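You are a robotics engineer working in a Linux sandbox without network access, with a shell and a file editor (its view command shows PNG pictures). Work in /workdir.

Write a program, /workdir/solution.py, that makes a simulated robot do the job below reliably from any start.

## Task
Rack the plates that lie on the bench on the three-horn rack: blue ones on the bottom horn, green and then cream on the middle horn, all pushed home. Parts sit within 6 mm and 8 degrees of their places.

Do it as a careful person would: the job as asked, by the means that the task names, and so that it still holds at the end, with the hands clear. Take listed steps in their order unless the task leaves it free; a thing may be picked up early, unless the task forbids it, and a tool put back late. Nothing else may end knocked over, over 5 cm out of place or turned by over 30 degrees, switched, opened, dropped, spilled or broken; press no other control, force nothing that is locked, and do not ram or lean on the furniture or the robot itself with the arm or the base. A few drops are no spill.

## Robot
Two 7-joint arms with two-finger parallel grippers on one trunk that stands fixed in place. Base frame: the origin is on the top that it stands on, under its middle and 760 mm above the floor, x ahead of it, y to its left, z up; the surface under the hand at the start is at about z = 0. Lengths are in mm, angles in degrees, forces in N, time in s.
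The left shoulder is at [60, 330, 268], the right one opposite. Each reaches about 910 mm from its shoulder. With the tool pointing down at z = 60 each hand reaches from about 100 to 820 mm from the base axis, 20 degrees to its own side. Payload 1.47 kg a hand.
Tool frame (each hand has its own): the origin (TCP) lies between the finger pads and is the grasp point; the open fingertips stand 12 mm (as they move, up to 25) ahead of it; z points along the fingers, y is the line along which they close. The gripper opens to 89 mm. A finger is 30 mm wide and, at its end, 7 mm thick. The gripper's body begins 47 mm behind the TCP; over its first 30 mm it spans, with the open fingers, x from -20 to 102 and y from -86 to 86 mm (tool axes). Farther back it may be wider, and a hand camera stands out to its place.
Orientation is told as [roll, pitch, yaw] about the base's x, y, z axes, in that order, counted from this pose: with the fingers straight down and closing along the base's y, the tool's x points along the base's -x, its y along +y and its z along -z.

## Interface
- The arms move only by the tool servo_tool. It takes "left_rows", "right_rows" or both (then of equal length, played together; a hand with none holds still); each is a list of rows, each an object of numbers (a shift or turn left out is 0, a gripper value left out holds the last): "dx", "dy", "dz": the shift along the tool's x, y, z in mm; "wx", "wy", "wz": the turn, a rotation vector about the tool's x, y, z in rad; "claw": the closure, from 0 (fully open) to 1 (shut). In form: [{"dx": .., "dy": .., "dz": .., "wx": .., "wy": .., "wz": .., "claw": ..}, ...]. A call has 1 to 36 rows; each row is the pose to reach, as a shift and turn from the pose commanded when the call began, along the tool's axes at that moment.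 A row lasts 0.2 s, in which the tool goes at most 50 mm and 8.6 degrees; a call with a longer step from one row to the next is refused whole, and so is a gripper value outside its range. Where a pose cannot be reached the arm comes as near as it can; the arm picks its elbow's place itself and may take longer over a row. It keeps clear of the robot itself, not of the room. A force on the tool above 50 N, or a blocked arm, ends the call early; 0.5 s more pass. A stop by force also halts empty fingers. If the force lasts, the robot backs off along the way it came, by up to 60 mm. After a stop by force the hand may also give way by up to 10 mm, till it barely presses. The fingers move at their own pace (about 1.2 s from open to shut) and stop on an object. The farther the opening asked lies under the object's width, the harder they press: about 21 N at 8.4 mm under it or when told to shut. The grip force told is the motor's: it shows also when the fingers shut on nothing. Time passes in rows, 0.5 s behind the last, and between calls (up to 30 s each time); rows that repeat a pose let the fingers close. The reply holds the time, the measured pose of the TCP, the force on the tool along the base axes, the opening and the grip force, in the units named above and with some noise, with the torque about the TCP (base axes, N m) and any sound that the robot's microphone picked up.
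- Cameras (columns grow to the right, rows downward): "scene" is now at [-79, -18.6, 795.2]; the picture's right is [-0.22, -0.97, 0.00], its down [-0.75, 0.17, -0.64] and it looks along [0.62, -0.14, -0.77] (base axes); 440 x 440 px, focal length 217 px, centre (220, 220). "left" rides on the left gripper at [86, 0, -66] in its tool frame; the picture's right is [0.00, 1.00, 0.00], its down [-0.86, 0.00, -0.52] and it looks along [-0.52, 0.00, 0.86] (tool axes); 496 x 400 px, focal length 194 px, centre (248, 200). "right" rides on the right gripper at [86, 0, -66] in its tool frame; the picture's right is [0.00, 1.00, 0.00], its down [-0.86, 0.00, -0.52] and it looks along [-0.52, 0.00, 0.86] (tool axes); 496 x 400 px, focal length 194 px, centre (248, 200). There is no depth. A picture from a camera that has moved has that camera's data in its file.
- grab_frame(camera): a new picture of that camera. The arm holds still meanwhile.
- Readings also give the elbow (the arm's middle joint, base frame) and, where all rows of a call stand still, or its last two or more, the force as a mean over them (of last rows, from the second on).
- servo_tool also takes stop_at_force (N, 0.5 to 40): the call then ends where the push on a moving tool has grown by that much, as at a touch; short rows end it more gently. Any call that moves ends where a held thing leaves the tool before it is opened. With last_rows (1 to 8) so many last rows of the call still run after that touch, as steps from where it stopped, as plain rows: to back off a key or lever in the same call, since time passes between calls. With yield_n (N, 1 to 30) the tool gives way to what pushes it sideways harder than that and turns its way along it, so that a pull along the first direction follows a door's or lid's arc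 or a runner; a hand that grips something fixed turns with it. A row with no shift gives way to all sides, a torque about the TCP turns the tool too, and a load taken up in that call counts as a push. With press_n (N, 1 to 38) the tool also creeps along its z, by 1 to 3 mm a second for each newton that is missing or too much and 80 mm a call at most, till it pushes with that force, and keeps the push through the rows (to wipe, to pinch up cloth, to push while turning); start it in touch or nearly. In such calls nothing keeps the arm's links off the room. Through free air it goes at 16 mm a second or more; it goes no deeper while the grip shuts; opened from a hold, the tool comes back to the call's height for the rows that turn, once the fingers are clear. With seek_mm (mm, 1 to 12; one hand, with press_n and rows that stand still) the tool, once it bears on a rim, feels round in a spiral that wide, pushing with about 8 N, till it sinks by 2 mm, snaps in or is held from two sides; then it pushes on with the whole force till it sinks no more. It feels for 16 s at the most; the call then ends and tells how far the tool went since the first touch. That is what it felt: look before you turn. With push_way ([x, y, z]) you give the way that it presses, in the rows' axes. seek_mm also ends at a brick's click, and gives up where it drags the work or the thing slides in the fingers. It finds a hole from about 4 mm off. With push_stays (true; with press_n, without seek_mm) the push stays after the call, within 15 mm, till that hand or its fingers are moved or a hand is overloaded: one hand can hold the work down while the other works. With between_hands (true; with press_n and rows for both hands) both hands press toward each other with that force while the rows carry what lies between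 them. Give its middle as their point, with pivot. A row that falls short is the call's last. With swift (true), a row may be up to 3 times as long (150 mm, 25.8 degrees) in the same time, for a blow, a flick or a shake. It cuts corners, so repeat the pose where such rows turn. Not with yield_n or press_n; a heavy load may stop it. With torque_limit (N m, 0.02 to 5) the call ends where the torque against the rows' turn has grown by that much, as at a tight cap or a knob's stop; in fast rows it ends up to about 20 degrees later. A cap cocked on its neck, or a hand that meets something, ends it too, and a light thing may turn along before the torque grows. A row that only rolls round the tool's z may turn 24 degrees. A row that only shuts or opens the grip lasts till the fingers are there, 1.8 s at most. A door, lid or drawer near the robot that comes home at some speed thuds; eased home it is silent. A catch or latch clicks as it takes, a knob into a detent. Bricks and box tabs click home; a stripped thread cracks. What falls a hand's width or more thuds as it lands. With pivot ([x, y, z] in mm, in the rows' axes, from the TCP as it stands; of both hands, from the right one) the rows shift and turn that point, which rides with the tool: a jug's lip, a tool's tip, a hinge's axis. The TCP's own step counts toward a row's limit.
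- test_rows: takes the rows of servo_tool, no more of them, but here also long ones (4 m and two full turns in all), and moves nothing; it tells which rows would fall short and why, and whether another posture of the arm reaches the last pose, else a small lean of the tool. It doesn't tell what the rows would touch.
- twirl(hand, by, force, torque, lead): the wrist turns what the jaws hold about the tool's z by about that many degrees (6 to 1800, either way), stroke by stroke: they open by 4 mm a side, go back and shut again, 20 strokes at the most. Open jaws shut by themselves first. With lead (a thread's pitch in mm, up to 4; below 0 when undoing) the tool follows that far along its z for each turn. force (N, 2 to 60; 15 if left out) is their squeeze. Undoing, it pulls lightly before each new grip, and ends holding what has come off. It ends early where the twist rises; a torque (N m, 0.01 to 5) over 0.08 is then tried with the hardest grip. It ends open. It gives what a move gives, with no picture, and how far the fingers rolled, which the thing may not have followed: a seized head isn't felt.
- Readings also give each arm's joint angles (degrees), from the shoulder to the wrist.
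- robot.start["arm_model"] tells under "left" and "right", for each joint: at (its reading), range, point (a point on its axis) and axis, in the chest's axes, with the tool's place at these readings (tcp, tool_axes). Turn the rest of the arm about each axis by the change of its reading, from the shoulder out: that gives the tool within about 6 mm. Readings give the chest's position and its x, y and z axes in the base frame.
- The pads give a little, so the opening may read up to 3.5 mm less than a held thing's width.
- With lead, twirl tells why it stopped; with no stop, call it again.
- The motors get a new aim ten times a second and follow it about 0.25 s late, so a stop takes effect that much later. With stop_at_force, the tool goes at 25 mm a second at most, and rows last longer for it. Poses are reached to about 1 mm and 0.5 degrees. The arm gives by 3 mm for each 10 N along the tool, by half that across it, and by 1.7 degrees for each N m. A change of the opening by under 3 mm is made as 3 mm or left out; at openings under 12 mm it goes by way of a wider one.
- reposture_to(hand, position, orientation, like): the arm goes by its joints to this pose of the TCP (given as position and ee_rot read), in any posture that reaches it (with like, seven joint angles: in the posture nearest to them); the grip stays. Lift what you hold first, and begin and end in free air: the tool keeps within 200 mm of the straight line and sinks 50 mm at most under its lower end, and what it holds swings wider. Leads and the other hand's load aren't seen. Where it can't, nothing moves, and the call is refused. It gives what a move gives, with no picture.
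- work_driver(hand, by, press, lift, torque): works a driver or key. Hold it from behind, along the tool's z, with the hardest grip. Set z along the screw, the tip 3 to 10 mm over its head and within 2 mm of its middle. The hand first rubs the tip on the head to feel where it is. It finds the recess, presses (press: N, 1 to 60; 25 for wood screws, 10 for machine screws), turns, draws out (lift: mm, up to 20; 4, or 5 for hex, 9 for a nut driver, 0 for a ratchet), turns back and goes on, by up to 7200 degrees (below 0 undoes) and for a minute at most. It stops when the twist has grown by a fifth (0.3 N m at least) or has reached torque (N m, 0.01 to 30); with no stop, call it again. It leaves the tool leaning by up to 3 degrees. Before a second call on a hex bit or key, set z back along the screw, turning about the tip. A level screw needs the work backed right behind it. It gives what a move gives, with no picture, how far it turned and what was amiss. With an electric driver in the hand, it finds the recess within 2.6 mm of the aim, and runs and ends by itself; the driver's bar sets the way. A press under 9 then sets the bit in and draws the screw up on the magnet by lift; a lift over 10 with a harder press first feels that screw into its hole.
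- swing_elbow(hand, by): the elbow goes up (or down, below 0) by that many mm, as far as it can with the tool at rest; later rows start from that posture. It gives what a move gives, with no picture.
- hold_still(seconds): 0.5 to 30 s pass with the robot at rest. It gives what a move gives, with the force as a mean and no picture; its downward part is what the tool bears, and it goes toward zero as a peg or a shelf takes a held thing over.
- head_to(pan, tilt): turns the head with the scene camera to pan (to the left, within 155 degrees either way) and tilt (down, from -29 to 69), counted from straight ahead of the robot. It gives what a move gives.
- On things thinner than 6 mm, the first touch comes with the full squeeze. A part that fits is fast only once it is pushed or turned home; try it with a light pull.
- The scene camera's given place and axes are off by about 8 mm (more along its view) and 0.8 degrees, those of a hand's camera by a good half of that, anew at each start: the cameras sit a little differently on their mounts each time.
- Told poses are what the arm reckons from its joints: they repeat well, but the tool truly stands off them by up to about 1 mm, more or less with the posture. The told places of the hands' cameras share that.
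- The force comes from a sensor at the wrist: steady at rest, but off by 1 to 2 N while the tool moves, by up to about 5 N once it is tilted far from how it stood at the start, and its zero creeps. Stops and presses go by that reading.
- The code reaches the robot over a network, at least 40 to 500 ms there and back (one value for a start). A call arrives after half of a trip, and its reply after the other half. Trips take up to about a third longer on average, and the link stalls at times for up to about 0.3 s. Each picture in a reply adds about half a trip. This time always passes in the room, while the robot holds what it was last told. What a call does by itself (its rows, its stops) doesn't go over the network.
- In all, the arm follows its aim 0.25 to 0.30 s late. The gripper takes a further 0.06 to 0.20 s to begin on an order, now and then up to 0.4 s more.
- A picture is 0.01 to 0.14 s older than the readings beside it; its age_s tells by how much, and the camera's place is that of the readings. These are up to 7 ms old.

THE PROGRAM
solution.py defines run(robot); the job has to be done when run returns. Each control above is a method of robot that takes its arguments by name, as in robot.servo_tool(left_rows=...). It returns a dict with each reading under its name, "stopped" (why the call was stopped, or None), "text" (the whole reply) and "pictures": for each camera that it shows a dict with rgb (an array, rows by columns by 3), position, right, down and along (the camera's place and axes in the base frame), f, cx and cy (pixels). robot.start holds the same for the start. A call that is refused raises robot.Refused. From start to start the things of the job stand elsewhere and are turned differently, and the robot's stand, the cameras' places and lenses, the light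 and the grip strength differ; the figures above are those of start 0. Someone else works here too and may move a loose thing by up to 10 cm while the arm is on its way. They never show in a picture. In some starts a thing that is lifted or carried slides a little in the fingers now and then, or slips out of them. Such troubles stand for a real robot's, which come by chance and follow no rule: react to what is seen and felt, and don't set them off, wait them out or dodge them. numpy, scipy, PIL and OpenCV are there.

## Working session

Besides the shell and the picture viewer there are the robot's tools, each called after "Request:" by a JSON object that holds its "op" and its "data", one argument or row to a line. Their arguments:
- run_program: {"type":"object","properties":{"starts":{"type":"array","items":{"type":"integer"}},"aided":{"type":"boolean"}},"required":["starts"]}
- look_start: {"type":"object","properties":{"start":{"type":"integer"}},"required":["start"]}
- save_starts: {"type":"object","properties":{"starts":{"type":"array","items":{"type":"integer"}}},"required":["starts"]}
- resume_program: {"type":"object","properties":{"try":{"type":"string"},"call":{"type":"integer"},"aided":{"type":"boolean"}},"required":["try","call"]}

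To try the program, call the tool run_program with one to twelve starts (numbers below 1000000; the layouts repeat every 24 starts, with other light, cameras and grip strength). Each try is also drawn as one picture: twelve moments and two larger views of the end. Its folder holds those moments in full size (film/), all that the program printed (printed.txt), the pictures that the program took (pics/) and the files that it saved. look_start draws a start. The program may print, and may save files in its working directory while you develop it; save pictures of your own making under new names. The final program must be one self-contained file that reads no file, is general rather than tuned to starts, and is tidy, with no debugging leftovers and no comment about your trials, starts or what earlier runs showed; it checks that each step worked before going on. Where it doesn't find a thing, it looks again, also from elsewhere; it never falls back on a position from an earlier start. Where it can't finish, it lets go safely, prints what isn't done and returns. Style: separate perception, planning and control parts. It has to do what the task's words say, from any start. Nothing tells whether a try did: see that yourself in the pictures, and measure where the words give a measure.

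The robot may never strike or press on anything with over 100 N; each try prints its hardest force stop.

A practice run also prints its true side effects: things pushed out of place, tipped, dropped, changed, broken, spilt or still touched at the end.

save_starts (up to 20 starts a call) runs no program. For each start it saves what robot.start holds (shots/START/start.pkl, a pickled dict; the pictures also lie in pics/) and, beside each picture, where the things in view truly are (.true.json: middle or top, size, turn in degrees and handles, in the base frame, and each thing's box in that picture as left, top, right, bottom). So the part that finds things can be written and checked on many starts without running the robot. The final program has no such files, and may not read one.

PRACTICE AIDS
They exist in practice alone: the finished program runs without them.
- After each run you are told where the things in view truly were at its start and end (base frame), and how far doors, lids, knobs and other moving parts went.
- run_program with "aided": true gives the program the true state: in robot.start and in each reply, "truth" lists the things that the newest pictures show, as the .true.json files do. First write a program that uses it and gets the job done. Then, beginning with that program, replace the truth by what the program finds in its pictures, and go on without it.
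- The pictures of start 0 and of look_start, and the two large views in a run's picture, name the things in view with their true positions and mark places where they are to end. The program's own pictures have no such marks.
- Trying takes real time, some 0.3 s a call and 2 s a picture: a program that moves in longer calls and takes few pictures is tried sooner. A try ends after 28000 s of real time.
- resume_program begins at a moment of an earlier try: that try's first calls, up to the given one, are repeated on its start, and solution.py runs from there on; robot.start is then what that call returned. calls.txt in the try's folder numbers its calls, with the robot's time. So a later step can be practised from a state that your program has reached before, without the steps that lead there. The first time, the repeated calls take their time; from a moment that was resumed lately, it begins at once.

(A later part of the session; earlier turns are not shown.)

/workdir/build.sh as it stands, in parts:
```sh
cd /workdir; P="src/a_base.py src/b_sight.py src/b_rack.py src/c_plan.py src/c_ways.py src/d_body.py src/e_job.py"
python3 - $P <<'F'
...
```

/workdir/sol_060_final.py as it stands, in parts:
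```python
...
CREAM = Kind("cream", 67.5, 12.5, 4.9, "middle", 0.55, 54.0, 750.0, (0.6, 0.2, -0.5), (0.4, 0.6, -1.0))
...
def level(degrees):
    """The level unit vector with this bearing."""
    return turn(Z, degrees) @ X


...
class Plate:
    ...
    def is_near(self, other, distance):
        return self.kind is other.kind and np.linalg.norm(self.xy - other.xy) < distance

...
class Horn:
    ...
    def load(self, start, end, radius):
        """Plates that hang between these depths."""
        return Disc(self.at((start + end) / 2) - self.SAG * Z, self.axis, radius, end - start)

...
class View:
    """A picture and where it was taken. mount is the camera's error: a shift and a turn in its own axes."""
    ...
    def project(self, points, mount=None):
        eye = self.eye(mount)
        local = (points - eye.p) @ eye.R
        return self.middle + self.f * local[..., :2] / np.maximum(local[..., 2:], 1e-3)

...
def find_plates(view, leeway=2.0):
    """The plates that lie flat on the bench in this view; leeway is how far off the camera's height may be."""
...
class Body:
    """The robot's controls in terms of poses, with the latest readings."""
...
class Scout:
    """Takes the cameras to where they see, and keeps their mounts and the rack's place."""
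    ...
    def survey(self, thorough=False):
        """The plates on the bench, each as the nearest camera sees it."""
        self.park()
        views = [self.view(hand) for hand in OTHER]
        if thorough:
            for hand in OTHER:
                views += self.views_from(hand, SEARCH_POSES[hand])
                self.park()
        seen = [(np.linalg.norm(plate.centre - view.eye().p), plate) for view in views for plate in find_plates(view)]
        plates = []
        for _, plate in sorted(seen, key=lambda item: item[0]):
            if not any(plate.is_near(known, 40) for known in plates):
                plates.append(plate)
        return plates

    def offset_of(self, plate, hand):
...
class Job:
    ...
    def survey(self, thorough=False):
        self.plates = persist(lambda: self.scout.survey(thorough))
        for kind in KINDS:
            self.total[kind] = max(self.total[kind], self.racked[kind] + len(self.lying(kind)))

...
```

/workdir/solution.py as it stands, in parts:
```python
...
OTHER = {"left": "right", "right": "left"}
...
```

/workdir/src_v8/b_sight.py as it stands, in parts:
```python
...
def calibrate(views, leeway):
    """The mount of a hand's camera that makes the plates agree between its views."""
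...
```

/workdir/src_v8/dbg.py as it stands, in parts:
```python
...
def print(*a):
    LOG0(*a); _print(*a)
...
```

View /tmp/m.png

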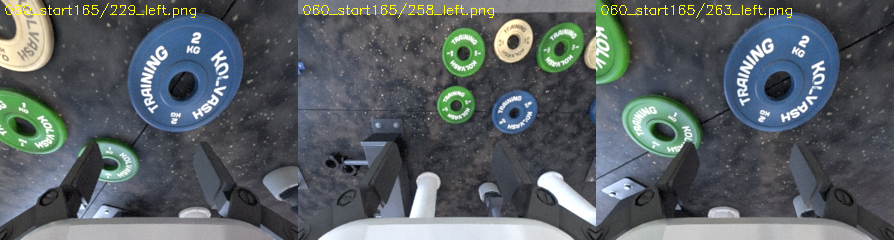

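Request:
{"op": "run_program", "data": {
  "starts": [170,171,172,173,174,175]
}}

```text
start 170: the program ran to its end; ended at 1932 s after 988 calls; force stops 0; side effects: none; picture: runs/061_start170/film.png
truly, at the start (base frame, mm): two-kilo weight plate middle [475.0, -36.0, 10.0], turned 95.0 degrees; two-kilo weight plate middle [469.0, -501.0, 10.0], turned 98.0 degrees; two-kilo weight plate middle [467.0, -275.0, 10.0], turned 90.0 degrees; one-kilo weight plate middle [479.0, 186.0, 8.0], turned 106.0 degrees; one-kilo weight plate middle [685.0, 185.0, 8.0], turned 97.0 degrees; one-kilo weight plate middle [691.0, -182.0, 8.0], turned 83.0 degrees; one-kilo weight plate middle [701.0, -540.0, 8.0], turned 94.0 degrees; half-kilo weight plate middle [478.0, -701.0, 6.0], turned 91.0 degrees; half-kilo weight plate middle [673.0, 1.0, 6.0], turned 94.0 degrees; half-kilo weight plate middle [683.0, -364.0, 6.0], turned 90.0 degrees; half-kilo weight plate middle [667.0, -709.0, 6.0], turned 90.0 degrees; five-kilo weight plate middle [233.0, -600.0, 145.0], turned 92.0 degrees
truly, at the end (base frame, mm): two-kilo weight plate middle [256.0, -600.0, 146.0], turned 86.0 degrees; two-kilo weight plate middle [297.0, -600.0, 148.0], turned 90.0 degrees; two-kilo weight plate middle [277.0, -600.0, 147.0], turned 90.0 degrees; one-kilo weight plate middle [259.0, -600.0, 386.0], turned 86.0 degrees; one-kilo weight plate middle [275.0, -600.0, 387.0], turned 91.0 degrees; half-kilo weight plate middle [315.0, -600.0, 389.0], turned 90.0 degrees; half-kilo weight plate middle [302.0, -600.0, 388.0], turned 88.0 degrees; half-kilo weight plate middle [328.0, -600.0, 390.0], turned 91.0 degrees; one-and-a-half-kilo weight plate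 middle [248.0, -600.0, 601.0], turned 95.0 degrees; one-and-a-half-kilo weight plate middle [229.0, -600.0, 600.0], turned 92.0 degrees; five-kilo weight plate middle [233.0, -600.0, 145.0], turned 92.0 degrees
truly, parts that move: check scale tare button slides from 0 (shut) to 2 (open) mm: -0 at the start, -0 to -0 on the way, -0 at the end
Racked 3 blue, 4 green, 4 cream.

start 171: the program ran to its end; ended at 2267 s after 1042 calls; force stops 0; side effects: none; picture: runs/061_start171/film.png
truly, at the start (base frame, mm): two-kilo weight plate middle [469.0, -39.0, 10.0], turned 93.0 degrees; two-kilo weight plate middle [486.0, -487.0, 10.0], turned 93.0 degrees; two-kilo weight plate middle [478.0, -261.0, 10.0], turned 94.0 degrees; one-kilo weight plate middle [451.0, 198.0, 8.0], turned 93.0 degrees; one-kilo weight plate middle [671.0, 187.0, 8.0], turned 100.0 degrees; one-kilo weight plate middle [684.0, -176.0, 8.0], turned 86.0 degrees; one-kilo weight plate middle [690.0, -534.0, 8.0], turned 94.0 degrees; half-kilo weight plate middle [480.0, -689.0, 6.0], turned 69.0 degrees; half-kilo weight plate middle [682.0, 4.0, 6.0], turned 89.0 degrees; half-kilo weight plate middle [693.0, -348.0, 6.0], turned 92.0 degrees; half-kilo weight plate middle [683.0, -720.0, 6.0], turned 78.0 degrees; one-and-a-half-kilo weight plate middle [248.0, -600.0, 601.0], turned 95.0 degrees; one-and-a-half-kilo weight plate middle [229.0, -600.0, 600.0], turned 92.0 degrees
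truly, at the end (base frame, mm): two-kilo weight plate middle [256.0, -600.0, 146.0], turned 86.0 degrees; two-kilo weight plate middle [297.0, -600.0, 148.0], turned 90.0 degrees; two-kilo weight plate middle [277.0, -600.0, 147.0], turned 89.0 degrees; one-kilo weight plate middle [243.0, -600.0, 385.0], turned 65.0 degrees; one-kilo weight plate middle [259.0, -600.0, 386.0], turned 86.0 degrees; one-kilo weight plate middle [275.0, -600.0, 387.0], turned 89.0 degrees; half-kilo weight plate middle [315.0, -600.0, 389.0], turned 89.0 degrees; half-kilo weight plate middle [302.0, -600.0, 388.0], turned 88.0 degrees; half-kilo weight plate middle [328.0, -600.0, 390.0], turned 89.0 degrees; one-and-a-half-kilo weight plate middle [248.0, -600.0, 601.0], turned 95.0 degrees; one-and-a-half-kilo weight plate middle [229.0, -600.0, 600.0], turned 92.0 degrees; five-kilo weight plate middle [233.0, -600.0, 145.0], turned 92.0 degrees
truly, parts that move: check scale tare button slides from 0 (shut) to 2 (open) mm: -0 at the start, -0 to -0 on the way, -0 at the end
Racked 3 blue, 4 green, 4 cream.

start 172: the program ran to its end; ended at 1792 s after 1053 calls; force stops 0; side effects: none; picture: runs/061_start172/film.png
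truly, at the start (base frame, mm): two-kilo weight plate middle [472.0, -39.0, 10.0], turned 85.0 degrees; two-kilo weight plate middle [448.0, -513.0, 10.0], turned 90.0 degrees; two-kilo weight plate middle [452.0, -276.0, 10.0], turned 84.0 degrees; one-kilo weight plate middle [461.0, 203.0, 8.0], turned 123.0 degrees; one-kilo weight plate middle [702.0, 209.0, 8.0], turned 82.0 degrees; one-kilo weight plate middle [682.0, -182.0, 8.0], turned 98.0 degrees; one-kilo weight plate middle [678.0, -554.0, 8.0], turned 86.0 degrees; half-kilo weight plate middle [493.0, -703.0, 6.0], turned 98.0 degrees; half-kilo weight plate middle [712.0, 5.0, 6.0], turned 94.0 degrees; half-kilo weight plate middle [668.0, -366.0, 6.0], turned 86.0 degrees; half-kilo weight plate middle [681.0, -728.0, 6.0], turned 92.0 degrees; one-and-a-half-kilo weight plate middle [248.0, -600.0, 601.0], turned 95.0 degrees; one-and-a-half-kilo weight plate middle [229.0, -600.0, 600.0], turned 92.0 degrees; five-kilo weight plate middle [233.0, -600.0, 145.0], turned 92.0 degrees
truly, at the end (base frame, mm): two-kilo weight plate middle [256.0, -600.0, 146.0], turned 84.0 degrees; two-kilo weight plate middle [296.0, -600.0, 148.0], turned 91.0 degrees; two-kilo weight plate middle [276.0, -600.0, 147.0], turned 90.0 degrees; one-kilo weight plate middle [259.0, -600.0, 386.0], turned 88.0 degrees; one-kilo weight plate middle [274.0, -600.0, 387.0], turned 89.0 degrees; half-kilo weight plate middle [315.0, -600.0, 389.0], turned 91.0 degrees; half-kilo weight plate middle [302.0, -600.0, 388.0], turned 88.0 degrees; half-kilo weight plate middle [328.0, -600.0, 390.0], turned 90.0 degrees; one-and-a-half-kilo weight plate middle [248.0, -600.0, 601.0], turned 95.0 degrees; one-and-a-half-kilo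 weight plate middle [229.0, -600.0, 600.0], turned 92.0 degrees; five-kilo weight plate middle [233.0, -600.0, 145.0], turned 92.0 degrees
truly, parts that move: check scale tare button slides from 0 (shut) to 2 (open) mm: -0 at the start, -0 to -0 on the way, -0 at the end
Racked 3 blue, 4 green, 4 cream.

start 173: the program ran to its end; ended at 1997 s after 1089 calls; force stops 0; side effects: none; picture: runs/061_start173/film.png
truly, at the start (base frame, mm): two-kilo weight plate middle [425.0, -40.0, 10.0], turned 90.0 degrees; two-kilo weight plate middle [418.0, -495.0, 10.0], turned 96.0 degrees; two-kilo weight plate middle [419.0, -260.0, 10.0], turned 95.0 degrees; one-kilo weight plate middle [424.0, 181.0, 8.0], turned 106.0 degrees; one-kilo weight plate middle [654.0, 164.0, 8.0], turned 90.0 degrees; one-kilo weight plate middle [637.0, -183.0, 8.0], turned 92.0 degrees; one-kilo weight plate middle [623.0, -551.0, 8.0], turned 92.0 degrees; half-kilo weight plate middle [452.0, -705.0, 6.0], turned 95.0 degrees; half-kilo weight plate middle [648.0, -6.0, 6.0], turned 94.0 degrees; half-kilo weight plate middle [616.0, -361.0, 6.0], turned 92.0 degrees; half-kilo weight plate middle [638.0, -740.0, 6.0], turned 63.0 degrees; one-and-a-half-kilo weight plate middle [198.0, -600.0, 601.0], turned 95.0 degrees; five-kilo weight plate middle [183.0, -600.0, 145.0], turned 92.0 degrees
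truly, at the end (base frame, mm): two-kilo weight plate middle [206.0, -600.0, 146.0], turned 87.0 degrees; two-kilo weight plate middle [246.0, -600.0, 148.0], turned 93.0 degrees; two-kilo weight plate middle [225.0, -600.0, 147.0], turned 91.0 degrees; half-kilo weight plate middle [278.0, -600.0, 390.0], turned 88.0 degrees; one-and-a-half-kilo weight plate middle [198.0, -600.0, 601.0], turned 95.0 degrees; one-and-a-half-kilo weight plate middle [179.0, -600.0, 600.0], turned 92.0 degrees
truly, parts that move: check scale tare button slides from 0 (shut) to 2 (open) mm: -0 at the start, -0 to -0 on the way, -0 at the end
Racked 3 blue, 4 green, 4 cream.

start 174: the program ran to its end; ended at 1999 s after 1024 calls; force stops 0; side effects: none; picture: runs/061_start174/film.png
truly, at the start (base frame, mm): two-kilo weight plate middle [457.0, -33.0, 10.0], turned 86.0 degrees; two-kilo weight plate middle [455.0, -492.0, 10.0], turned 101.0 degrees; two-kilo weight plate middle [464.0, -260.0, 10.0], turned 86.0 degrees; one-kilo weight plate middle [474.0, 195.0, 8.0], turned 60.0 degrees; one-kilo weight plate middle [699.0, 181.0, 8.0], turned 94.0 degrees; one-kilo weight plate middle [681.0, -183.0, 8.0], turned 90.0 degrees; one-kilo weight plate middle [702.0, -531.0, 8.0], turned 91.0 degrees; half-kilo weight plate middle [471.0, -704.0, 6.0], turned 94.0 degrees; half-kilo weight plate middle [680.0, -10.0, 6.0], turned 97.0 degrees; half-kilo weight plate middle [713.0, -355.0, 6.0], turned 90.0 degrees; half-kilo weight plate middle [708.0, -723.0, 6.0], turned 88.0 degrees; one-and-a-half-kilo weight plate middle [248.0, -600.0, 601.0], turned 95.0 degrees; one-and-a-half-kilo weight plate middle [229.0, -600.0, 600.0], turned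 92.0 degrees
truly, at the end (base frame, mm): two-kilo weight plate middle [256.0, -600.0, 146.0], turned 83.0 degrees; two-kilo weight plate middle [296.0, -600.0, 148.0], turned 92.0 degrees; two-kilo weight plate middle [275.0, -600.0, 147.0], turned 88.0 degrees; one-kilo weight plate middle [259.0, -600.0, 386.0], turned 87.0 degrees; one-kilo weight plate middle [275.0, -600.0, 387.0], turned 89.0 degrees; half-kilo weight plate middle [316.0, -600.0, 389.0], turned 90.0 degrees; half-kilo weight plate middle [302.0, -600.0, 388.0], turned 90.0 degrees; half-kilo weight plate middle [328.0, -600.0, 390.0], turned 90.0 degrees; one-and-a-half-kilo weight plate middle [248.0, -600.0, 601.0], turned 95.0 degrees; one-and-a-half-kilo weight plate middle [229.0, -600.0, 600.0], turned 92.0 degrees; five-kilo weight plate middle [233.0, -600.0, 145.0], turned 92.0 degrees
truly, parts that move: check scale tare button slides from 0 (shut) to 2 (open) mm: -0 at the start, -0 to -0 on the way, -0 at the end
Racked 3 blue, 4 green, 4 cream.

start 175: the program ran to its end; ended at 2060 s after 1043 calls; force stops 0; side effects: none; picture: runs/061_start175/film.png
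truly, at the start (base frame, mm): two-kilo weight plate middle [473.0, -40.0, 10.0], turned 89.0 degrees; two-kilo weight plate middle [458.0, -495.0, 10.0], turned 87.0 degrees; two-kilo weight plate middle [451.0, -260.0, 10.0], turned 86.0 degrees; one-kilo weight plate middle [466.0, 183.0, 8.0], turned 86.0 degrees; one-kilo weight plate middle [682.0, 188.0, 8.0], turned 103.0 degrees; one-kilo weight plate middle [693.0, -193.0, 8.0], turned 96.0 degrees; one-kilo weight plate middle [697.0, -544.0, 8.0], turned 95.0 degrees; half-kilo weight plate middle [509.0, -697.0, 6.0], turned 93.0 degrees; half-kilo weight plate middle [702.0, -13.0, 6.0], turned 82.0 degrees; half-kilo weight plate middle [710.0, -372.0, 6.0], turned 88.0 degrees; half-kilo weight plate middle [687.0, -747.0, 6.0], turned 108.0 degrees; one-and-a-half-kilo weight plate middle [248.0, -600.0, 601.0], turned 95.0 degrees; one-and-a-half-kilo weight plate middle [230.0, -600.0, 600.0], turned 92.0 degrees
truly, at the end (base frame, mm): two-kilo weight plate middle [256.0, -600.0, 146.0], turned 86.0 degrees; two-kilo weight plate middle [297.0, -600.0, 148.0], turned 92.0 degrees; two-kilo weight plate middle [276.0, -600.0, 147.0], turned 90.0 degrees; one-kilo weight plate middle [259.0, -600.0, 386.0], turned 88.0 degrees; one-kilo weight plate middle [275.0, -600.0, 387.0], turned 89.0 degrees; half-kilo weight plate middle [315.0, -600.0, 389.0], turned 90.0 degrees; half-kilo weight plate middle [302.0, -600.0, 388.0], turned 88.0 degrees; half-kilo weight plate middle [328.0, -600.0, 390.0], turned 93.0 degrees; one-and-a-half-kilo weight plate middle [248.0, -600.0, 601.0], turned 95.0 degrees; one-and-a-half-kilo weight plate middle [230.0, -600.0, 600.0], turned 92.0 degrees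; five-kilo weight plate middle [234.0, -600.0, 145.0], turned 92.0 degrees
truly, parts that move: check scale tare button slides from 0 (shut) to 2 (open) mm: -0 at the start, -0 to -0 on the way, -0 at the end
Racked 3 blue, 4 green, 4 cream.
Not done: 1 of the cream plates not racked.
```

```bash
cd /workdir && cmp solution.py sol_060_final.py && cat > t37.py <<'E'
import json,cv2,glob,sys,numpy as np
from solution import *
key=lambda s:int(s.split('/')[-1].split('_')[0])
for f in sorted(glob.glob(sys.argv[1]+'/pics/*.json'),key=key):
    j=json.load(open(f))
    if 'scene' in f or j['position'][2]<480 or key(f)<85 or j['along'][2]>-0.8: continue
    j['rgb']=cv2.imread(f[:-5]+'.png')[...,::-1]
    print(str(key(f))+f.split('_')[-1][0],' '.join('%d,%d'%tuple(np.round(q.xy/10)) for q in find_plates(View(j,np.zeros(6),True)) if q.kind is CREAM),end=' | ')
E
python3 t37.py runs/061_start175
```

```text
98l 70,-2 | 99r 72,-37 70,-75 52,-69 71,1 | 206l 70,-2 | 207r 72,-37 70,-74 52,-69 71,1 | 225l 70,-2 | 226r 70,-74 72,-37 52,-69 71,1 | 314l 70,-2 | 315r 70,-75 72,-37 52,-69 71,1 | 336l 70,-2 | 337r 70,-75 72,-37 52,-69 71,0 | 392l 70,-2 | 393r 70,-75 72,-37 52,-69 71,1 | 394l 70,-2 | 395r 70,-74 72,-37 52,-69 71,1 | 401l  | 407l 70,0 71,-37 | 413r 71,-36 | 421l 70,-2 | 422r 69,-74 72,-37 52,-69 71,1 | 495l 70,-2 | 496r 70,-75 72,-37 52,-69 71,1 | 580l 69,-2 | 581r 70,-75 72,-37 52,-69 71,1 | 597l 70,-2 | 598r 70,-74 72,-37 52,-69 71,0 | 654l 70,-2 | 655r 70,-75 72,-37 52,-69 71,0 | 672l 70,-2 | 673r 70,-74 72,-37 52,-69 71,1 | 758l 70,-2 | 759r 70,-75 72,-37 52,-69 71,1 | 760l 70,-2 | 761r 70,-75 72,-37 52,-69 71,1 | 766l  | 772l 70,0 71,-37 | 779r 71,-36 | 788l 70,-2 | 789r 70,-74 72,-37 52,-69 71,1 | 841l  | 842r 70,-74 72,-37 52,-69 | 858l 48,-13 | 859r 70,-74 52,-69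 50,-12 | 916l  | 917r 70,-74 52,-69 | 934l 46,-16 | 935r 70,-74 47,-15 | 990l  | 991r 70,-74 | 1008l  | 1009r 64,-71 | 1025l 46,-16 | 1026r 47,-15 | 1085l  | 1086r  | 1087l  | 1088r  | 1093l  | 1099l  | 1105r  | 
```

```bash
cd /workdir && cat > t38.py <<'E'
import json,cv2,glob,sys,numpy as np
from solution import *
key=lambda s:int(s.split('/')[-1].split('_')[0])
def pic(f):
    j=json.load(open(f)); j['rgb']=cv2.imread(f[:-5]+'.png')[...,::-1]; return j
def surveys(d):
    F=[f for f in sorted(glob.glob(d+'/pics/*.json'),key=key) if key(f)>0]
    M={}
    for h in OTHER:
        M[h]=np.zeros(6); fs=[f for f in F if h in f.split('/')[-1]][:5]
        vs=[View(pic(f),M[h],True) for f in fs]
        for lee in (25.,3.): M[h][:]=calibrate(vs,lee)
    for a,b in zip(F,F[1:]):
        if key(a)>85 and 'left' in a and 'right' in b and key(b)==key(a)+1:
            yield key(a),[View(pic(f),M[h],True) for f,h in ((a,'left'),(b,'right'))]
if __name__=='__main__':
    for n,vs in surveys(sys.argv[1]):
        L,R=([q for q in find_plates(v)] for v in vs)
        print(n,[(a.kind.name[0],round(np.linalg.norm(a.xy-b.xy)),round(b.lift)) for a in L for b in R if a.kind is b.kind and 15<np.linalg.norm(a.xy-b.xy)<130],end=' ')
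E
python3 t38.py runs/061_start175; echo; grep -n "def is_near" -A3 src/a_base.py; grep -n "def find_plates" -A32 src/b_sight.py
```

```text
98 [] 206 [] 225 [] 314 [] 336 [] 392 [] 394 [] 421 [] 495 [] 580 [] 597 [] 654 [] 672 [] 758 [] 760 [] 788 [] 841 [] 858 [] 916 [] 934 [] 990 [] 1008 [] 1025 [] 1085 [] 1087 [] 
185:    def is_near(self, other, distance):
186-        return self.kind is other.kind and np.linalg.norm(self.xy - other.xy) < distance
187-
188-    def gap_to(self, other):
106:def find_plates(view, leeway=2.0):
107-    """The plates that lie flat on the bench in this view; leeway is how far off the camera's height may be."""
108-    cell = 4.0
109-    x, y = np.meshgrid(np.arange(-100, 950, cell), np.arange(-1100, 700, cell), indexing="ij")
110-    pixels = view.project(np.stack([x, y, np.full_like(x, 15.0)], axis=-1))
111-    seen = view.shows(pixels)
112-    if seen.sum() < 1000:
113-        return []
114-    colours = view.colours(pixels)
115-    darker = colours[seen][colours[seen].sum(axis=1) < np.percentile(colours[seen].sum(axis=1), 60)]
116-    bench = np.median(darker, axis=0)
117-    radii = cell * np.hypot(*np.mgrid[-30:31, -30:31])
118-    plates = []
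119-    for kind in KINDS:
120-        like = likeness(kind, colours, bench) * seen
121-
122-        def mean_over(inner, outer):
123-            kernel = ((radii >= inner) & (radii < outer)).astype(float)
124-            shown, alike = (cv2.filter2D(a, -1, kernel / kernel.sum(), borderType=cv2.BORDER_CONSTANT)
125-                            for a in (seen.astype(float), like))
126-            return alike / np.maximum(shown, 0.6)
127-
128-        score = (mean_over(HOLE_RADIUS + 6, kind.radius - 3) - 0.8 * mean_over(kind.radius + 6, kind.radius + 20)
129-                 - 0.3 * mean_over(0, HOLE_RADIUS - 6))
130-        while score.max() > 0.35:
131-            at = np.unravel_index(score.argmax(), score.shape)
132-            score[np.hypot(x - x[at], y - y[at]) < 1.5 * kind.radius] = 0
133-            plates.append(fit_plate(view, Plate(kind, np.array([x[at], y[at]])), leeway))
134-    return [plate for plate in plates if plate]
135-
136-
137-def calibrate(views, leeway):
138-    """The mount of a hand's camera that makes the plates agree between its views."""
```

```bash
cd /workdir && cat > t39.py <<'E'
from t38 import *
d=sys.argv[1]; n,vs=next(surveys(d)); M={'left':vs[0].mount,'right':vs[1].mount}; print({h:m.round(1).tolist() for h,m in M.items()})
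T=np.array([[509,-697],[702,-13],[710,-372],[687,-747]])
for f in sorted(glob.glob(d+'/pics/*.json'),key=key):
    j=json.load(open(f))
    if 'scene' in f or j['position'][2]<480 or key(f)<85 or j['along'][2]>-0.8: continue
    h='left' if 'left' in f else 'right'
    c=[q for q in find_plates(View(pic(f),M[h],True)) if q.kind is CREAM]
    odd=[(np.round(q.xy).astype(int).tolist(),round(q.lift)) for q in c if np.linalg.norm(T-q.xy,axis=1).min()>12]
    if odd: print(key(f),h,odd)
E
python3 t39.py runs/061_start175; sed -n '/^def fit_plate/,/^def find_plates/p' src/b_sight.py
```

```text
{'left': [0.8, -6.7, 2.6, 0.2, -0.4, -0.2], 'right': [1.4, 0.3, 9.0, -0.5, 0.5, -0.0]}
772 left [([60, -335], 0)]
858 left [([491, -130], 0)]
859 right [([490, -131], 0)]
934 left [([465, -159], 0)]
935 right [([464, -160], 0)]
1009 right [([630, -713], 0)]
1025 left [([465, -160], 0)]
1026 right [([464, -160], 0)]
def fit_plate(view, plate, leeway):
    """The plate where its outline fits the picture, or None where it does not."""
    for reach in (10, 6, 4, 3):
        trace = trace_plate(view, plate, reach)
        if trace.share < 0.3:
            return None
        shift = robust_fit(lambda v: np.r_[trace.misses(v), np.full(20, (plate.lift + v[2]) / leeway / 4)], np.zeros(3),
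                           reach / 6)
        plate = Plate(plate.kind, plate.xy + shift[:2], plate.lift + shift[2])
    return plate if trace.share * np.mean(np.abs(trace.misses(shift)) < 1.2) > 0.38 else None


def find_plates(view, leeway=2.0):
```

```bash
cd /workdir && cat > t40.py <<'E'
from t38 import *
d='runs/061_start175'; n,vs=next(surveys(d))
p=pic(d+'/pics/772_left.json'); v=View(p,vs[0].mount,True); im=np.ascontiguousarray(p['rgb'][...,::-1])
for a in range(0,360,12): cv2.circle(im,tuple(np.round(v.project(np.array([[60,-335,10.]])+67.5*level(a))[0]).astype(int).tolist()),1,(0,0,255),-1)
cv2.imwrite('/tmp/m.png',im)
E
python3 t40.py
```

```text
(no output)
```

View /tmp/m.png

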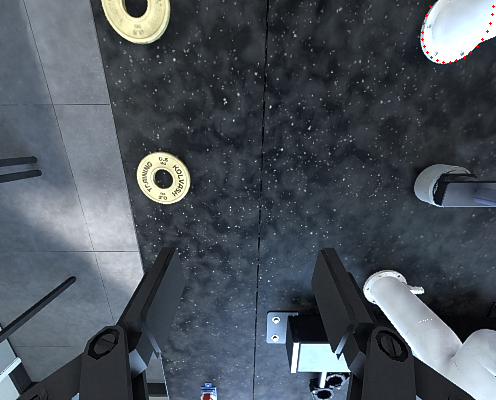

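```bash
cd /workdir && python3 - <<'E'
p='src/e_job.py'; s=open(p).read()
old='''            if not any(plate.is_near(known, 40) for known in plates):
                plates.append(plate)
        return plates
'''
new='''            if not self.is_own_foot(plate) and not any(plate.is_near(known, 40) for known in plates):
                plates.append(plate)
        return plates

    def is_own_foot(self, plate):
        """Whether this seems to lie where an arm's round, pale foot stands."""
        return any(np.linalg.norm(plate.xy - arm.shoulder[:2]) < 100 for arm in self.body.arms.values())
'''
assert old in s
open(p,'w').write(s.replace(old,new))
E
sh build.sh && cp solution.py sol_062_final.py && diff sol_060_final.py solution.py; cat > t41.py <<'E'
from t38 import *
import pickle,types
d='runs/061_start175'; n,vs=next(surveys(d))
sc=Scout(Body(types.SimpleNamespace(start=pickle.load(open('shots/7/start.pkl','rb')))))
M={'left':vs[0].mount,'right':vs[1].mount}; F={'left':'772_left','right':'761_right'}
sc.park=lambda:None; sc.view=lambda h:View(pic(f'{d}/pics/{F[h]}.json'),M[h],True)
print([(q.kind.name,np.round(q.xy).tolist()) for q in sc.survey()])
E
python3 t41.py
```

```text
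1299c1299
<             if not any(plate.is_near(known, 40) for known in plates):
---
>             if not self.is_own_foot(plate) and not any(plate.is_near(known, 40) for known in plates):
1301a1302,1305
> 
>     def is_own_foot(self, plate):
>         """Whether this seems to lie where an arm's round, pale foot stands."""
>         return any(np.linalg.norm(plate.xy - arm.shoulder[:2]) < 100 for arm in self.body.arms.values())
[('cream', [710.0, -372.0]), ('cream', [703.0, -12.0]), ('cream', [510.0, -699.0]), ('cream', [688.0, -748.0])]
```

Request:
{"op": "run_program", "data": {
  "starts": [176,177,179,180,181,184,192,199,202,206]
}}

```text
start 176: the program ran to its end; ended at 2227 s after 1038 calls; force stops 0; side effects: none; picture: runs/062_start176/film.png
truly, at the start (base frame, mm): two-kilo weight plate middle [432.0, -44.0, 10.0], turned 89.0 degrees; two-kilo weight plate middle [405.0, -477.0, 10.0], turned 93.0 degrees; two-kilo weight plate middle [414.0, -257.0, 10.0], turned 89.0 degrees; one-kilo weight plate middle [408.0, 174.0, 8.0], turned 106.0 degrees; one-kilo weight plate middle [616.0, 204.0, 8.0], turned 82.0 degrees; one-kilo weight plate middle [643.0, -200.0, 8.0], turned 91.0 degrees; one-kilo weight plate middle [616.0, -546.0, 8.0], turned 92.0 degrees; half-kilo weight plate middle [419.0, -675.0, 6.0], turned 91.0 degrees; half-kilo weight plate middle [629.0, 19.0, 6.0], turned 91.0 degrees; half-kilo weight plate middle [658.0, -373.0, 6.0], turned 95.0 degrees; half-kilo weight plate middle [650.0, -743.0, 6.0], turned 111.0 degrees; one-and-a-half-kilo weight plate middle [180.0, -600.0, 600.0], turned 92.0 degrees; one-and-a-half-kilo weight plate middle [198.0, -600.0, 601.0], turned 95.0 degrees
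truly, at the end (base frame, mm): two-kilo weight plate middle [206.0, -600.0, 146.0], turned 86.0 degrees; two-kilo weight plate middle [247.0, -600.0, 148.0], turned 92.0 degrees; two-kilo weight plate middle [227.0, -600.0, 147.0], turned 88.0 degrees; half-kilo weight plate middle [265.0, -600.0, 389.0], turned 90.0 degrees; half-kilo weight plate middle [278.0, -600.0, 390.0], turned 91.0 degrees; one-and-a-half-kilo weight plate middle [198.0, -600.0, 601.0], turned 95.0 degrees; one-and-a-half-kilo weight plate middle [180.0, -600.0, 600.0], turned 92.0 degrees
truly, parts that move: check scale tare button slides from 0 (shut) to 2 (open) mm: -0 at the start, -0 to -0 on the way, -0 at the end
Racked 3 blue, 4 green, 4 cream.

start 177: the program ran to its end; ended at 1767 s after 1031 calls; force stops 0; side effects: none; picture: runs/062_start177/film.png
truly, at the start (base frame, mm): two-kilo weight plate middle [475.0, -40.0, 10.0], turned 90.0 degrees; two-kilo weight plate middle [470.0, -503.0, 10.0], turned 93.0 degrees; two-kilo weight plate middle [474.0, -246.0, 10.0], turned 90.0 degrees; one-kilo weight plate middle [463.0, 192.0, 8.0], turned 83.0 degrees; one-kilo weight plate middle [695.0, 171.0, 8.0], turned 90.0 degrees; one-kilo weight plate middle [681.0, -181.0, 8.0], turned 86.0 degrees; one-kilo weight plate middle [695.0, -543.0, 8.0], turned 94.0 degrees; half-kilo weight plate middle [493.0, -706.0, 6.0], turned 94.0 degrees; half-kilo weight plate middle [667.0, -6.0, 6.0], turned 86.0 degrees; half-kilo weight plate middle [679.0, -362.0, 6.0], turned 87.0 degrees; half-kilo weight plate middle [675.0, -741.0, 6.0], turned 83.0 degrees; one-and-a-half-kilo weight plate middle [248.0, -600.0, 601.0], turned 95.0 degrees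; one-and-a-half-kilo weight plate middle [230.0, -600.0, 600.0], turned 92.0 degrees
truly, at the end (base frame, mm): two-kilo weight plate middle [256.0, -600.0, 146.0], turned 87.0 degrees; two-kilo weight plate middle [297.0, -600.0, 148.0], turned 92.0 degrees; two-kilo weight plate middle [276.0, -600.0, 147.0], turned 90.0 degrees; one-kilo weight plate middle [259.0, -600.0, 386.0], turned 86.0 degrees; one-kilo weight plate middle [275.0, -600.0, 387.0], turned 89.0 degrees; half-kilo weight plate middle [315.0, -600.0, 389.0], turned 90.0 degrees; half-kilo weight plate middle [302.0, -600.0, 388.0], turned 88.0 degrees; half-kilo weight plate middle [328.0, -600.0, 390.0], turned 90.0 degrees; one-and-a-half-kilo weight plate middle [248.0, -600.0, 601.0], turned 95.0 degrees; one-and-a-half-kilo weight plate middle [230.0, -600.0, 600.0], turned 92.0 degrees; five-kilo weight plate middle [234.0, -600.0, 145.0], turned 92.0 degrees
truly, parts that move: check scale tare button slides from 0 (shut) to 2 (open) mm: -0 at the start, -0 to -0 on the way, -0 at the end
Racked 3 blue, 4 green, 4 cream.

start 179: the program ran to its end; ended at 1856 s after 959 calls; force stops 0; side effects: none; picture: runs/062_start179/film.png
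truly, at the start (base frame, mm): two-kilo weight plate middle [488.0, -35.0, 10.0], turned 90.0 degrees; two-kilo weight plate middle [473.0, -498.0, 10.0], turned 95.0 degrees; two-kilo weight plate middle [466.0, -266.0, 10.0], turned 101.0 degrees; one-kilo weight plate middle [491.0, 177.0, 8.0], turned 86.0 degrees; one-kilo weight plate middle [705.0, 172.0, 8.0], turned 88.0 degrees; one-kilo weight plate middle [707.0, -187.0, 8.0], turned 88.0 degrees; one-kilo weight plate middle [697.0, -554.0, 8.0], turned 94.0 degrees; half-kilo weight plate middle [466.0, -704.0, 6.0], turned 94.0 degrees; half-kilo weight plate middle [678.0, -7.0, 6.0], turned 97.0 degrees; half-kilo weight plate middle [689.0, -362.0, 6.0], turned 93.0 degrees; half-kilo weight plate middle [651.0, -737.0, 6.0], turned 87.0 degrees; one-and-a-half-kilo weight plate middle [248.0, -600.0, 601.0], turned 95.0 degrees
truly, at the end (base frame, mm): two-kilo weight plate middle [256.0, -600.0, 146.0], turned 87.0 degrees; two-kilo weight plate middle [296.0, -600.0, 148.0], turned 93.0 degrees; two-kilo weight plate middle [275.0, -600.0, 147.0], turned 91.0 degrees; one-kilo weight plate middle [259.0, -600.0, 386.0], turned 86.0 degrees; one-kilo weight plate middle [275.0, -600.0, 387.0], turned 89.0 degrees; half-kilo weight plate middle [315.0, -600.0, 389.0], turned 90.0 degrees; half-kilo weight plate middle [302.0, -600.0, 388.0], turned 88.0 degrees; half-kilo weight plate middle [328.0, -600.0, 390.0], turned 90.0 degrees; one-and-a-half-kilo weight plate middle [248.0, -600.0, 601.0], turned 95.0 degrees; one-and-a-half-kilo weight plate middle [229.0, -600.0, 600.0], turned 92.0 degrees; five-kilo weight plate middle [233.0, -600.0, 145.0], turned 92.0 degrees
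truly, parts that move: check scale tare button slides from 0 (shut) to 2 (open) mm: -0 at the start, -0 to -0 on the way, -0 at the end
Racked 3 blue, 4 green, 4 cream.

start 180: the program ran to its end; ended at 1678 s after 953 calls; force stops 0; side effects: none; picture: runs/062_start180/film.png
truly, at the start (base frame, mm): two-kilo weight plate middle [468.0, -34.0, 10.0], turned 87.0 degrees; two-kilo weight plate middle [460.0, -510.0, 10.0], turned 92.0 degrees; two-kilo weight plate middle [464.0, -262.0, 10.0], turned 101.0 degrees; one-kilo weight plate middle [459.0, 181.0, 8.0], turned 101.0 degrees; one-kilo weight plate middle [665.0, 179.0, 8.0], turned 102.0 degrees; one-kilo weight plate middle [707.0, -180.0, 8.0], turned 88.0 degrees; one-kilo weight plate middle [682.0, -530.0, 8.0], turned 88.0 degrees; half-kilo weight plate middle [481.0, -698.0, 6.0], turned 94.0 degrees; half-kilo weight plate middle [694.0, -7.0, 6.0], turned 96.0 degrees; half-kilo weight plate middle [709.0, -362.0, 6.0], turned 91.0 degrees; half-kilo weight plate middle [657.0, -703.0, 6.0], turned 92.0 degrees; one-and-a-half-kilo weight plate middle [248.0, -600.0, 601.0], turned 95.0 degrees; one-and-a-half-kilo weight plate middle [229.0, -600.0, 600.0], turned 92.0 degrees; five-kilo weight plate middle [233.0, -600.0, 145.0], turned 92.0 degrees
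truly, at the end (base frame, mm): two-kilo weight plate middle [256.0, -600.0, 146.0], turned 84.0 degrees; two-kilo weight plate middle [296.0, -600.0, 148.0], turned 92.0 degrees; two-kilo weight plate middle [277.0, -600.0, 147.0], turned 90.0 degrees; one-kilo weight plate middle [259.0, -600.0, 386.0], turned 86.0 degrees; one-kilo weight plate middle [275.0, -600.0, 387.0], turned 90.0 degrees; half-kilo weight plate middle [315.0, -600.0, 389.0], turned 91.0 degrees; half-kilo weight plate middle [303.0, -600.0, 389.0], turned 89.0 degrees; half-kilo weight plate middle [328.0, -600.0, 390.0], turned 90.0 degrees; one-and-a-half-kilo weight plate middle [248.0, -600.0, 601.0], turned 95.0 degrees; one-and-a-half-kilo weight plate middle [229.0, -600.0, 600.0], turned 92.0 degrees; five-kilo weight plate middle [233.0, -600.0, 145.0], turned 92.0 degrees
truly, parts that move: check scale tare button slides from 0 (shut) to 2 (open) mm: -0 at the start, -0 to -0 on the way, -0 at the end
Racked 3 blue, 4 green, 4 cream.

start 181: the program ran to its end; ended at 1854 s after 1051 calls; force stops 0; side effects: none; picture: runs/062_start181/film.png
truly, at the start (base frame, mm): two-kilo weight plate middle [454.0, -40.0, 10.0], turned 83.0 degrees; two-kilo weight plate middle [442.0, -510.0, 10.0], turned 92.0 degrees; two-kilo weight plate middle [456.0, -273.0, 10.0], turned 95.0 degrees; one-kilo weight plate middle [457.0, 185.0, 8.0], turned 99.0 degrees; one-kilo weight plate middle [691.0, 197.0, 8.0], turned 96.0 degrees; one-kilo weight plate middle [689.0, -182.0, 8.0], turned 91.0 degrees; one-kilo weight plate middle [679.0, -541.0, 8.0], turned 93.0 degrees; half-kilo weight plate middle [495.0, -695.0, 6.0], turned 90.0 degrees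; half-kilo weight plate middle [699.0, 8.0, 6.0], turned 93.0 degrees; half-kilo weight plate middle [675.0, -358.0, 6.0], turned 80.0 degrees; half-kilo weight plate middle [679.0, -739.0, 6.0], turned 105.0 degrees; one-and-a-half-kilo weight plate middle [248.0, -600.0, 601.0], turned 95.0 degrees; one-and-a-half-kilo weight plate middle [229.0, -600.0, 600.0], turned 92.0 degrees; five-kilo weight plate middle [233.0, -600.0, 145.0], turned 92.0 degrees
truly, at the end (base frame, mm): two-kilo weight plate middle [256.0, -600.0, 146.0], turned 83.0 degrees; two-kilo weight plate middle [297.0, -600.0, 148.0], turned 92.0 degrees; two-kilo weight plate middle [276.0, -600.0, 147.0], turned 90.0 degrees; one-kilo weight plate middle [259.0, -600.0, 386.0], turned 89.0 degrees; one-kilo weight plate middle [275.0, -600.0, 387.0], turned 91.0 degrees; half-kilo weight plate middle [315.0, -600.0, 389.0], turned 92.0 degrees; half-kilo weight plate middle [302.0, -600.0, 388.0], turned 88.0 degrees; half-kilo weight plate middle [328.0, -600.0, 390.0], turned 90.0 degrees; one-and-a-half-kilo weight plate middle [248.0, -600.0, 601.0], turned 95.0 degrees; one-and-a-half-kilo weight plate middle [229.0, -600.0, 600.0], turned 92.0 degrees; five-kilo weight plate middle [233.0, -600.0, 145.0], turned 92.0 degrees
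truly, parts that move: check scale tare button slides from 0 (shut) to 2 (open) mm: -0 at the start, -0 to -0 on the way, -0 at the end
Racked 3 blue, 4 green, 4 cream.

start 184: the program ran to its end; ended at 1934 s after 1035 calls; force stops 0; side effects: none; picture: runs/062_start184/film.png
truly, at the start (base frame, mm): two-kilo weight plate middle [410.0, -34.0, 10.0], turned 90.0 degrees; two-kilo weight plate middle [391.0, -495.0, 10.0], turned 92.0 degrees; two-kilo weight plate middle [410.0, -270.0, 10.0], turned 84.0 degrees; one-kilo weight plate middle [420.0, 201.0, 8.0], turned 91.0 degrees; one-kilo weight plate middle [608.0, 164.0, 8.0], turned 87.0 degrees; one-kilo weight plate middle [639.0, -190.0, 8.0], turned 94.0 degrees; one-kilo weight plate middle [611.0, -540.0, 8.0], turned 89.0 degrees; half-kilo weight plate middle [433.0, -710.0, 6.0], turned 89.0 degrees; half-kilo weight plate middle [654.0, -12.0, 6.0], turned 86.0 degrees; half-kilo weight plate middle [616.0, -364.0, 6.0], turned 84.0 degrees; half-kilo weight plate middle [639.0, -755.0, 6.0], turned 67.0 degrees; one-and-a-half-kilo weight plate middle [198.0, -600.0, 601.0], turned 95.0 degrees; loading pin middle [-20.0, -875.0, 105.0], turned 110.0 degrees; five-kilo weight plate middle [184.0, -600.0, 145.0], turned 92.0 degrees
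truly, at the end (base frame, mm): two-kilo weight plate middle [206.0, -600.0, 146.0], turned 89.0 degrees; two-kilo weight plate middle [246.0, -600.0, 148.0], turned 98.0 degrees; two-kilo weight plate middle [227.0, -600.0, 147.0], turned 90.0 degrees; half-kilo weight plate middle [265.0, -600.0, 389.0], turned 92.0 degrees; half-kilo weight plate middle [279.0, -600.0, 390.0], turned 91.0 degrees; one-and-a-half-kilo weight plate middle [198.0, -600.0, 601.0], turned 95.0 degrees; one-and-a-half-kilo weight plate middle [180.0, -600.0, 600.0], turned 92.0 degrees
truly, parts that move: check scale tare button slides from 0 (shut) to 2 (open) mm: -0 at the start, -0 to -0 on the way, -0 at the end
Starting over: a finger of the right hand met something.
Trying again: the left hand does not hold the plate.
Racked 3 blue, 4 green, 4 cream.

start 192: the program ran to its end; ended at 1859 s after 1047 calls; force stops 0; side effects: none; picture: runs/062_start192/film.png
truly, at the start (base frame, mm): two-kilo weight plate middle [465.0, -37.0, 10.0], turned 87.0 degrees; two-kilo weight plate middle [475.0, -482.0, 10.0], turned 88.0 degrees; two-kilo weight plate middle [460.0, -251.0, 10.0], turned 90.0 degrees; one-kilo weight plate middle [478.0, 193.0, 8.0], turned 88.0 degrees; one-kilo weight plate middle [661.0, 171.0, 8.0], turned 87.0 degrees; one-kilo weight plate middle [705.0, -191.0, 8.0], turned 94.0 degrees; one-kilo weight plate middle [682.0, -543.0, 8.0], turned 99.0 degrees; half-kilo weight plate middle [468.0, -676.0, 6.0], turned 88.0 degrees; half-kilo weight plate middle [657.0, -21.0, 6.0], turned 91.0 degrees; half-kilo weight plate middle [680.0, -360.0, 6.0], turned 90.0 degrees; half-kilo weight plate middle [676.0, -754.0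, 6.0], turned 107.0 degrees; loading pin middle [30.0, -875.0, 105.0], turned 110.0 degrees; one-and-a-half-kilo weight plate middle [230.0, -600.0, 600.0], turned 92.0 degrees; one-and-a-half-kilo weight plate middle [248.0, -600.0, 601.0], turned 95.0 degrees; five-kilo weight plate middle [234.0, -600.0, 145.0], turned 92.0 degrees
truly, at the end (base frame, mm): two-kilo weight plate middle [256.0, -600.0, 146.0], turned 84.0 degrees; two-kilo weight plate middle [297.0, -600.0, 148.0], turned 90.0 degrees; two-kilo weight plate middle [276.0, -600.0, 147.0], turned 90.0 degrees; one-kilo weight plate middle [259.0, -600.0, 386.0], turned 88.0 degrees; one-kilo weight plate middle [275.0, -600.0, 387.0], turned 90.0 degrees; half-kilo weight plate middle [315.0, -600.0, 389.0], turned 92.0 degrees; half-kilo weight plate middle [302.0, -600.0, 388.0], turned 88.0 degrees; half-kilo weight plate middle [328.0, -600.0, 390.0], turned 93.0 degrees; one-and-a-half-kilo weight plate middle [248.0, -600.0, 601.0], turned 95.0 degrees; one-and-a-half-kilo weight plate middle [230.0, -600.0, 600.0], turned 92.0 degrees; five-kilo weight plate middle [234.0, -600.0, 145.0], turned 92.0 degrees
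truly, parts that move: check scale tare button slides from 0 (shut) to 2 (open) mm: -0 at the start, -0 to -0 on the way, -0 at the end
Racked 3 blue, 4 green, 4 cream.

start 199: the program ran to its end; ended at 1988 s after 1017 calls; force stops 0; side effects: none; picture: runs/062_start199/film.png
truly, at the start (base frame, mm): two-kilo weight plate middle [473.0, -40.0, 10.0], turned 89.0 degrees; two-kilo weight plate middle [458.0, -495.0, 10.0], turned 87.0 degrees; two-kilo weight plate middle [451.0, -260.0, 10.0], turned 86.0 degrees; one-kilo weight plate middle [466.0, 183.0, 8.0], turned 86.0 degrees; one-kilo weight plate middle [683.0, 188.0, 8.0], turned 103.0 degrees; one-kilo weight plate middle [692.0, -194.0, 8.0], turned 96.0 degrees; one-kilo weight plate middle [697.0, -544.0, 8.0], turned 95.0 degrees; half-kilo weight plate middle [509.0, -697.0, 6.0], turned 93.0 degrees; half-kilo weight plate middle [702.0, -13.0, 6.0], turned 82.0 degrees; half-kilo weight plate middle [710.0, -372.0, 6.0], turned 88.0 degrees; half-kilo weight plate middle [687.0, -747.0, 6.0], turned 108.0 degrees; one-and-a-half-kilo weight plate middle [248.0, -600.0, 601.0], turned 95.0 degrees; one-and-a-half-kilo weight plate middle [229.0, -600.0, 600.0], turned 92.0 degrees; five-kilo weight plate middle [233.0, -600.0, 145.0], turned 92.0 degrees
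truly, at the end (base frame, mm): two-kilo weight plate middle [256.0, -600.0, 146.0], turned 86.0 degrees; two-kilo weight plate middle [297.0, -600.0, 148.0], turned 92.0 degrees; two-kilo weight plate middle [276.0, -600.0, 147.0], turned 90.0 degrees; one-kilo weight plate middle [259.0, -600.0, 386.0], turned 88.0 degrees; one-kilo weight plate middle [275.0, -600.0, 387.0], turned 91.0 degrees; half-kilo weight plate middle [315.0, -600.0, 389.0], turned 91.0 degrees; half-kilo weight plate middle [302.0, -600.0, 388.0], turned 90.0 degrees; half-kilo weight plate middle [328.0, -600.0, 390.0], turned 92.0 degrees; one-and-a-half-kilo weight plate middle [248.0, -600.0, 601.0], turned 95.0 degrees; one-and-a-half-kilo weight plate middle [229.0, -600.0, 600.0], turned 92.0 degrees; five-kilo weight plate middle [233.0, -600.0, 145.0], turned 92.0 degrees
truly, parts that move: check scale tare button slides from 0 (shut) to 2 (open) mm: -0 at the start, -0 to -0 on the way, -0 at the end
Starting over: the left hand does not hold the plate.
Racked 3 blue, 4 green, 4 cream.

start 202: the program ran to its end; ended at 1883 s after 1080 calls; force stops 0; side effects: none; picture: runs/062_start202/film.png
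truly, at the start (base frame, mm): two-kilo weight plate middle [506.0, -31.0, 10.0], turned 93.0 degrees; two-kilo weight plate middle [519.0, -489.0, 10.0], turned 99.0 degrees; two-kilo weight plate middle [524.0, -256.0, 10.0], turned 87.0 degrees; one-kilo weight plate middle [509.0, 181.0, 8.0], turned 88.0 degrees; one-kilo weight plate middle [728.0, 208.0, 8.0], turned 112.0 degrees; one-kilo weight plate middle [751.0, -185.0, 8.0], turned 89.0 degrees; one-kilo weight plate middle [733.0, -548.0, 8.0], turned 96.0 degrees; half-kilo weight plate middle [529.0, -696.0, 6.0], turned 95.0 degrees; half-kilo weight plate middle [719.0, -13.0, 6.0], turned 83.0 degrees; half-kilo weight plate middle [717.0, -355.0, 6.0], turned 93.0 degrees; half-kilo weight plate middle [745.0, -736.0, 6.0], turned 83.0 degrees; one-and-a-half-kilo weight plate middle [298.0, -600.0, 601.0], turned 95.0 degrees; one-and-a-half-kilo weight plate middle [280.0, -600.0, 600.0], turned 92.0 degrees; five-kilo weight plate middle [284.0, -600.0, 145.0], turned 92.0 degrees
truly, at the end (base frame, mm): two-kilo weight plate middle [306.0, -600.0, 146.0], turned 86.0 degrees; two-kilo weight plate middle [347.0, -600.0, 148.0], turned 92.0 degrees; two-kilo weight plate middle [327.0, -600.0, 147.0], turned 90.0 degrees; one-kilo weight plate middle [294.0, -600.0, 385.0], turned 82.0 degrees; one-kilo weight plate middle [309.0, -600.0, 386.0], turned 86.0 degrees; one-kilo weight plate middle [325.0, -600.0, 387.0], turned 92.0 degrees; half-kilo weight plate middle [365.0, -600.0, 389.0], turned 92.0 degrees; half-kilo weight plate middle [353.0, -600.0, 388.0], turned 90.0 degrees; half-kilo weight plate middle [379.0, -600.0, 390.0], turned 89.0 degrees; one-and-a-half-kilo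 weight plate middle [298.0, -600.0, 601.0], turned 95.0 degrees; one-and-a-half-kilo weight plate middle [280.0, -600.0, 600.0], turned 92.0 degrees; five-kilo weight plate middle [283.0, -600.0, 145.0], turned 92.0 degrees
truly, parts that move: check scale tare button slides from 0 (shut) to 2 (open) mm: -0 at the start, -0 to -0 on the way, -0 at the end
Racked 3 blue, 4 green, 4 cream.

start 206: the program ran to its end; ended at 1854 s after 1070 calls; force stops 0; side effects: none; picture: runs/062_start206/film.png
truly, at the start (base frame, mm): two-kilo weight plate middle [452.0, -37.0, 10.0], turned 94.0 degrees; two-kilo weight plate middle [467.0, -495.0, 10.0], turned 105.0 degrees; two-kilo weight plate middle [476.0, -259.0, 10.0], turned 95.0 degrees; one-kilo weight plate middle [462.0, 201.0, 8.0], turned 83.0 degrees; one-kilo weight plate middle [651.0, 177.0, 8.0], turned 89.0 degrees; one-kilo weight plate middle [690.0, -186.0, 8.0], turned 99.0 degrees; one-kilo weight plate middle [704.0, -551.0, 8.0], turned 87.0 degrees; half-kilo weight plate middle [489.0, -709.0, 6.0], turned 91.0 degrees; half-kilo weight plate middle [672.0, -4.0, 6.0], turned 88.0 degrees; half-kilo weight plate middle [681.0, -374.0, 6.0], turned 86.0 degrees; half-kilo weight plate middle [682.0, -756.0, 6.0], turned 90.0 degrees; one-and-a-half-kilo weight plate middle [248.0, -600.0, 601.0], turned 95.0 degrees; one-and-a-half-kilo weight plate middle [229.0, -600.0, 600.0], turned 92.0 degrees; five-kilo weight plate middle [233.0, -600.0, 145.0], turned 92.0 degrees
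truly, at the end (base frame, mm): two-kilo weight plate middle [256.0, -600.0, 146.0], turned 87.0 degrees; two-kilo weight plate middle [297.0, -600.0, 148.0], turned 92.0 degrees; two-kilo weight plate middle [277.0, -600.0, 147.0], turned 90.0 degrees; one-kilo weight plate middle [259.0, -600.0, 386.0], turned 88.0 degrees; one-kilo weight plate middle [275.0, -600.0, 387.0], turned 89.0 degrees; half-kilo weight plate middle [315.0, -600.0, 389.0], turned 92.0 degrees; half-kilo weight plate middle [303.0, -600.0, 388.0], turned 88.0 degrees; half-kilo weight plate middle [328.0, -600.0, 390.0], turned 91.0 degrees; one-and-a-half-kilo weight plate middle [248.0, -600.0, 601.0], turned 95.0 degrees; one-and-a-half-kilo weight plate middle [229.0, -600.0, 600.0], turned 92.0 degrees; five-kilo weight plate middle [233.0, -600.0, 145.0], turned 92.0 degrees
truly, parts that move: check scale tare button slides from 0 (shut) to 2 (open) mm: -0 at the start, -0 to -0 on the way, -0 at the end
Racked 3 blue, 4 green, 4 cream.
```

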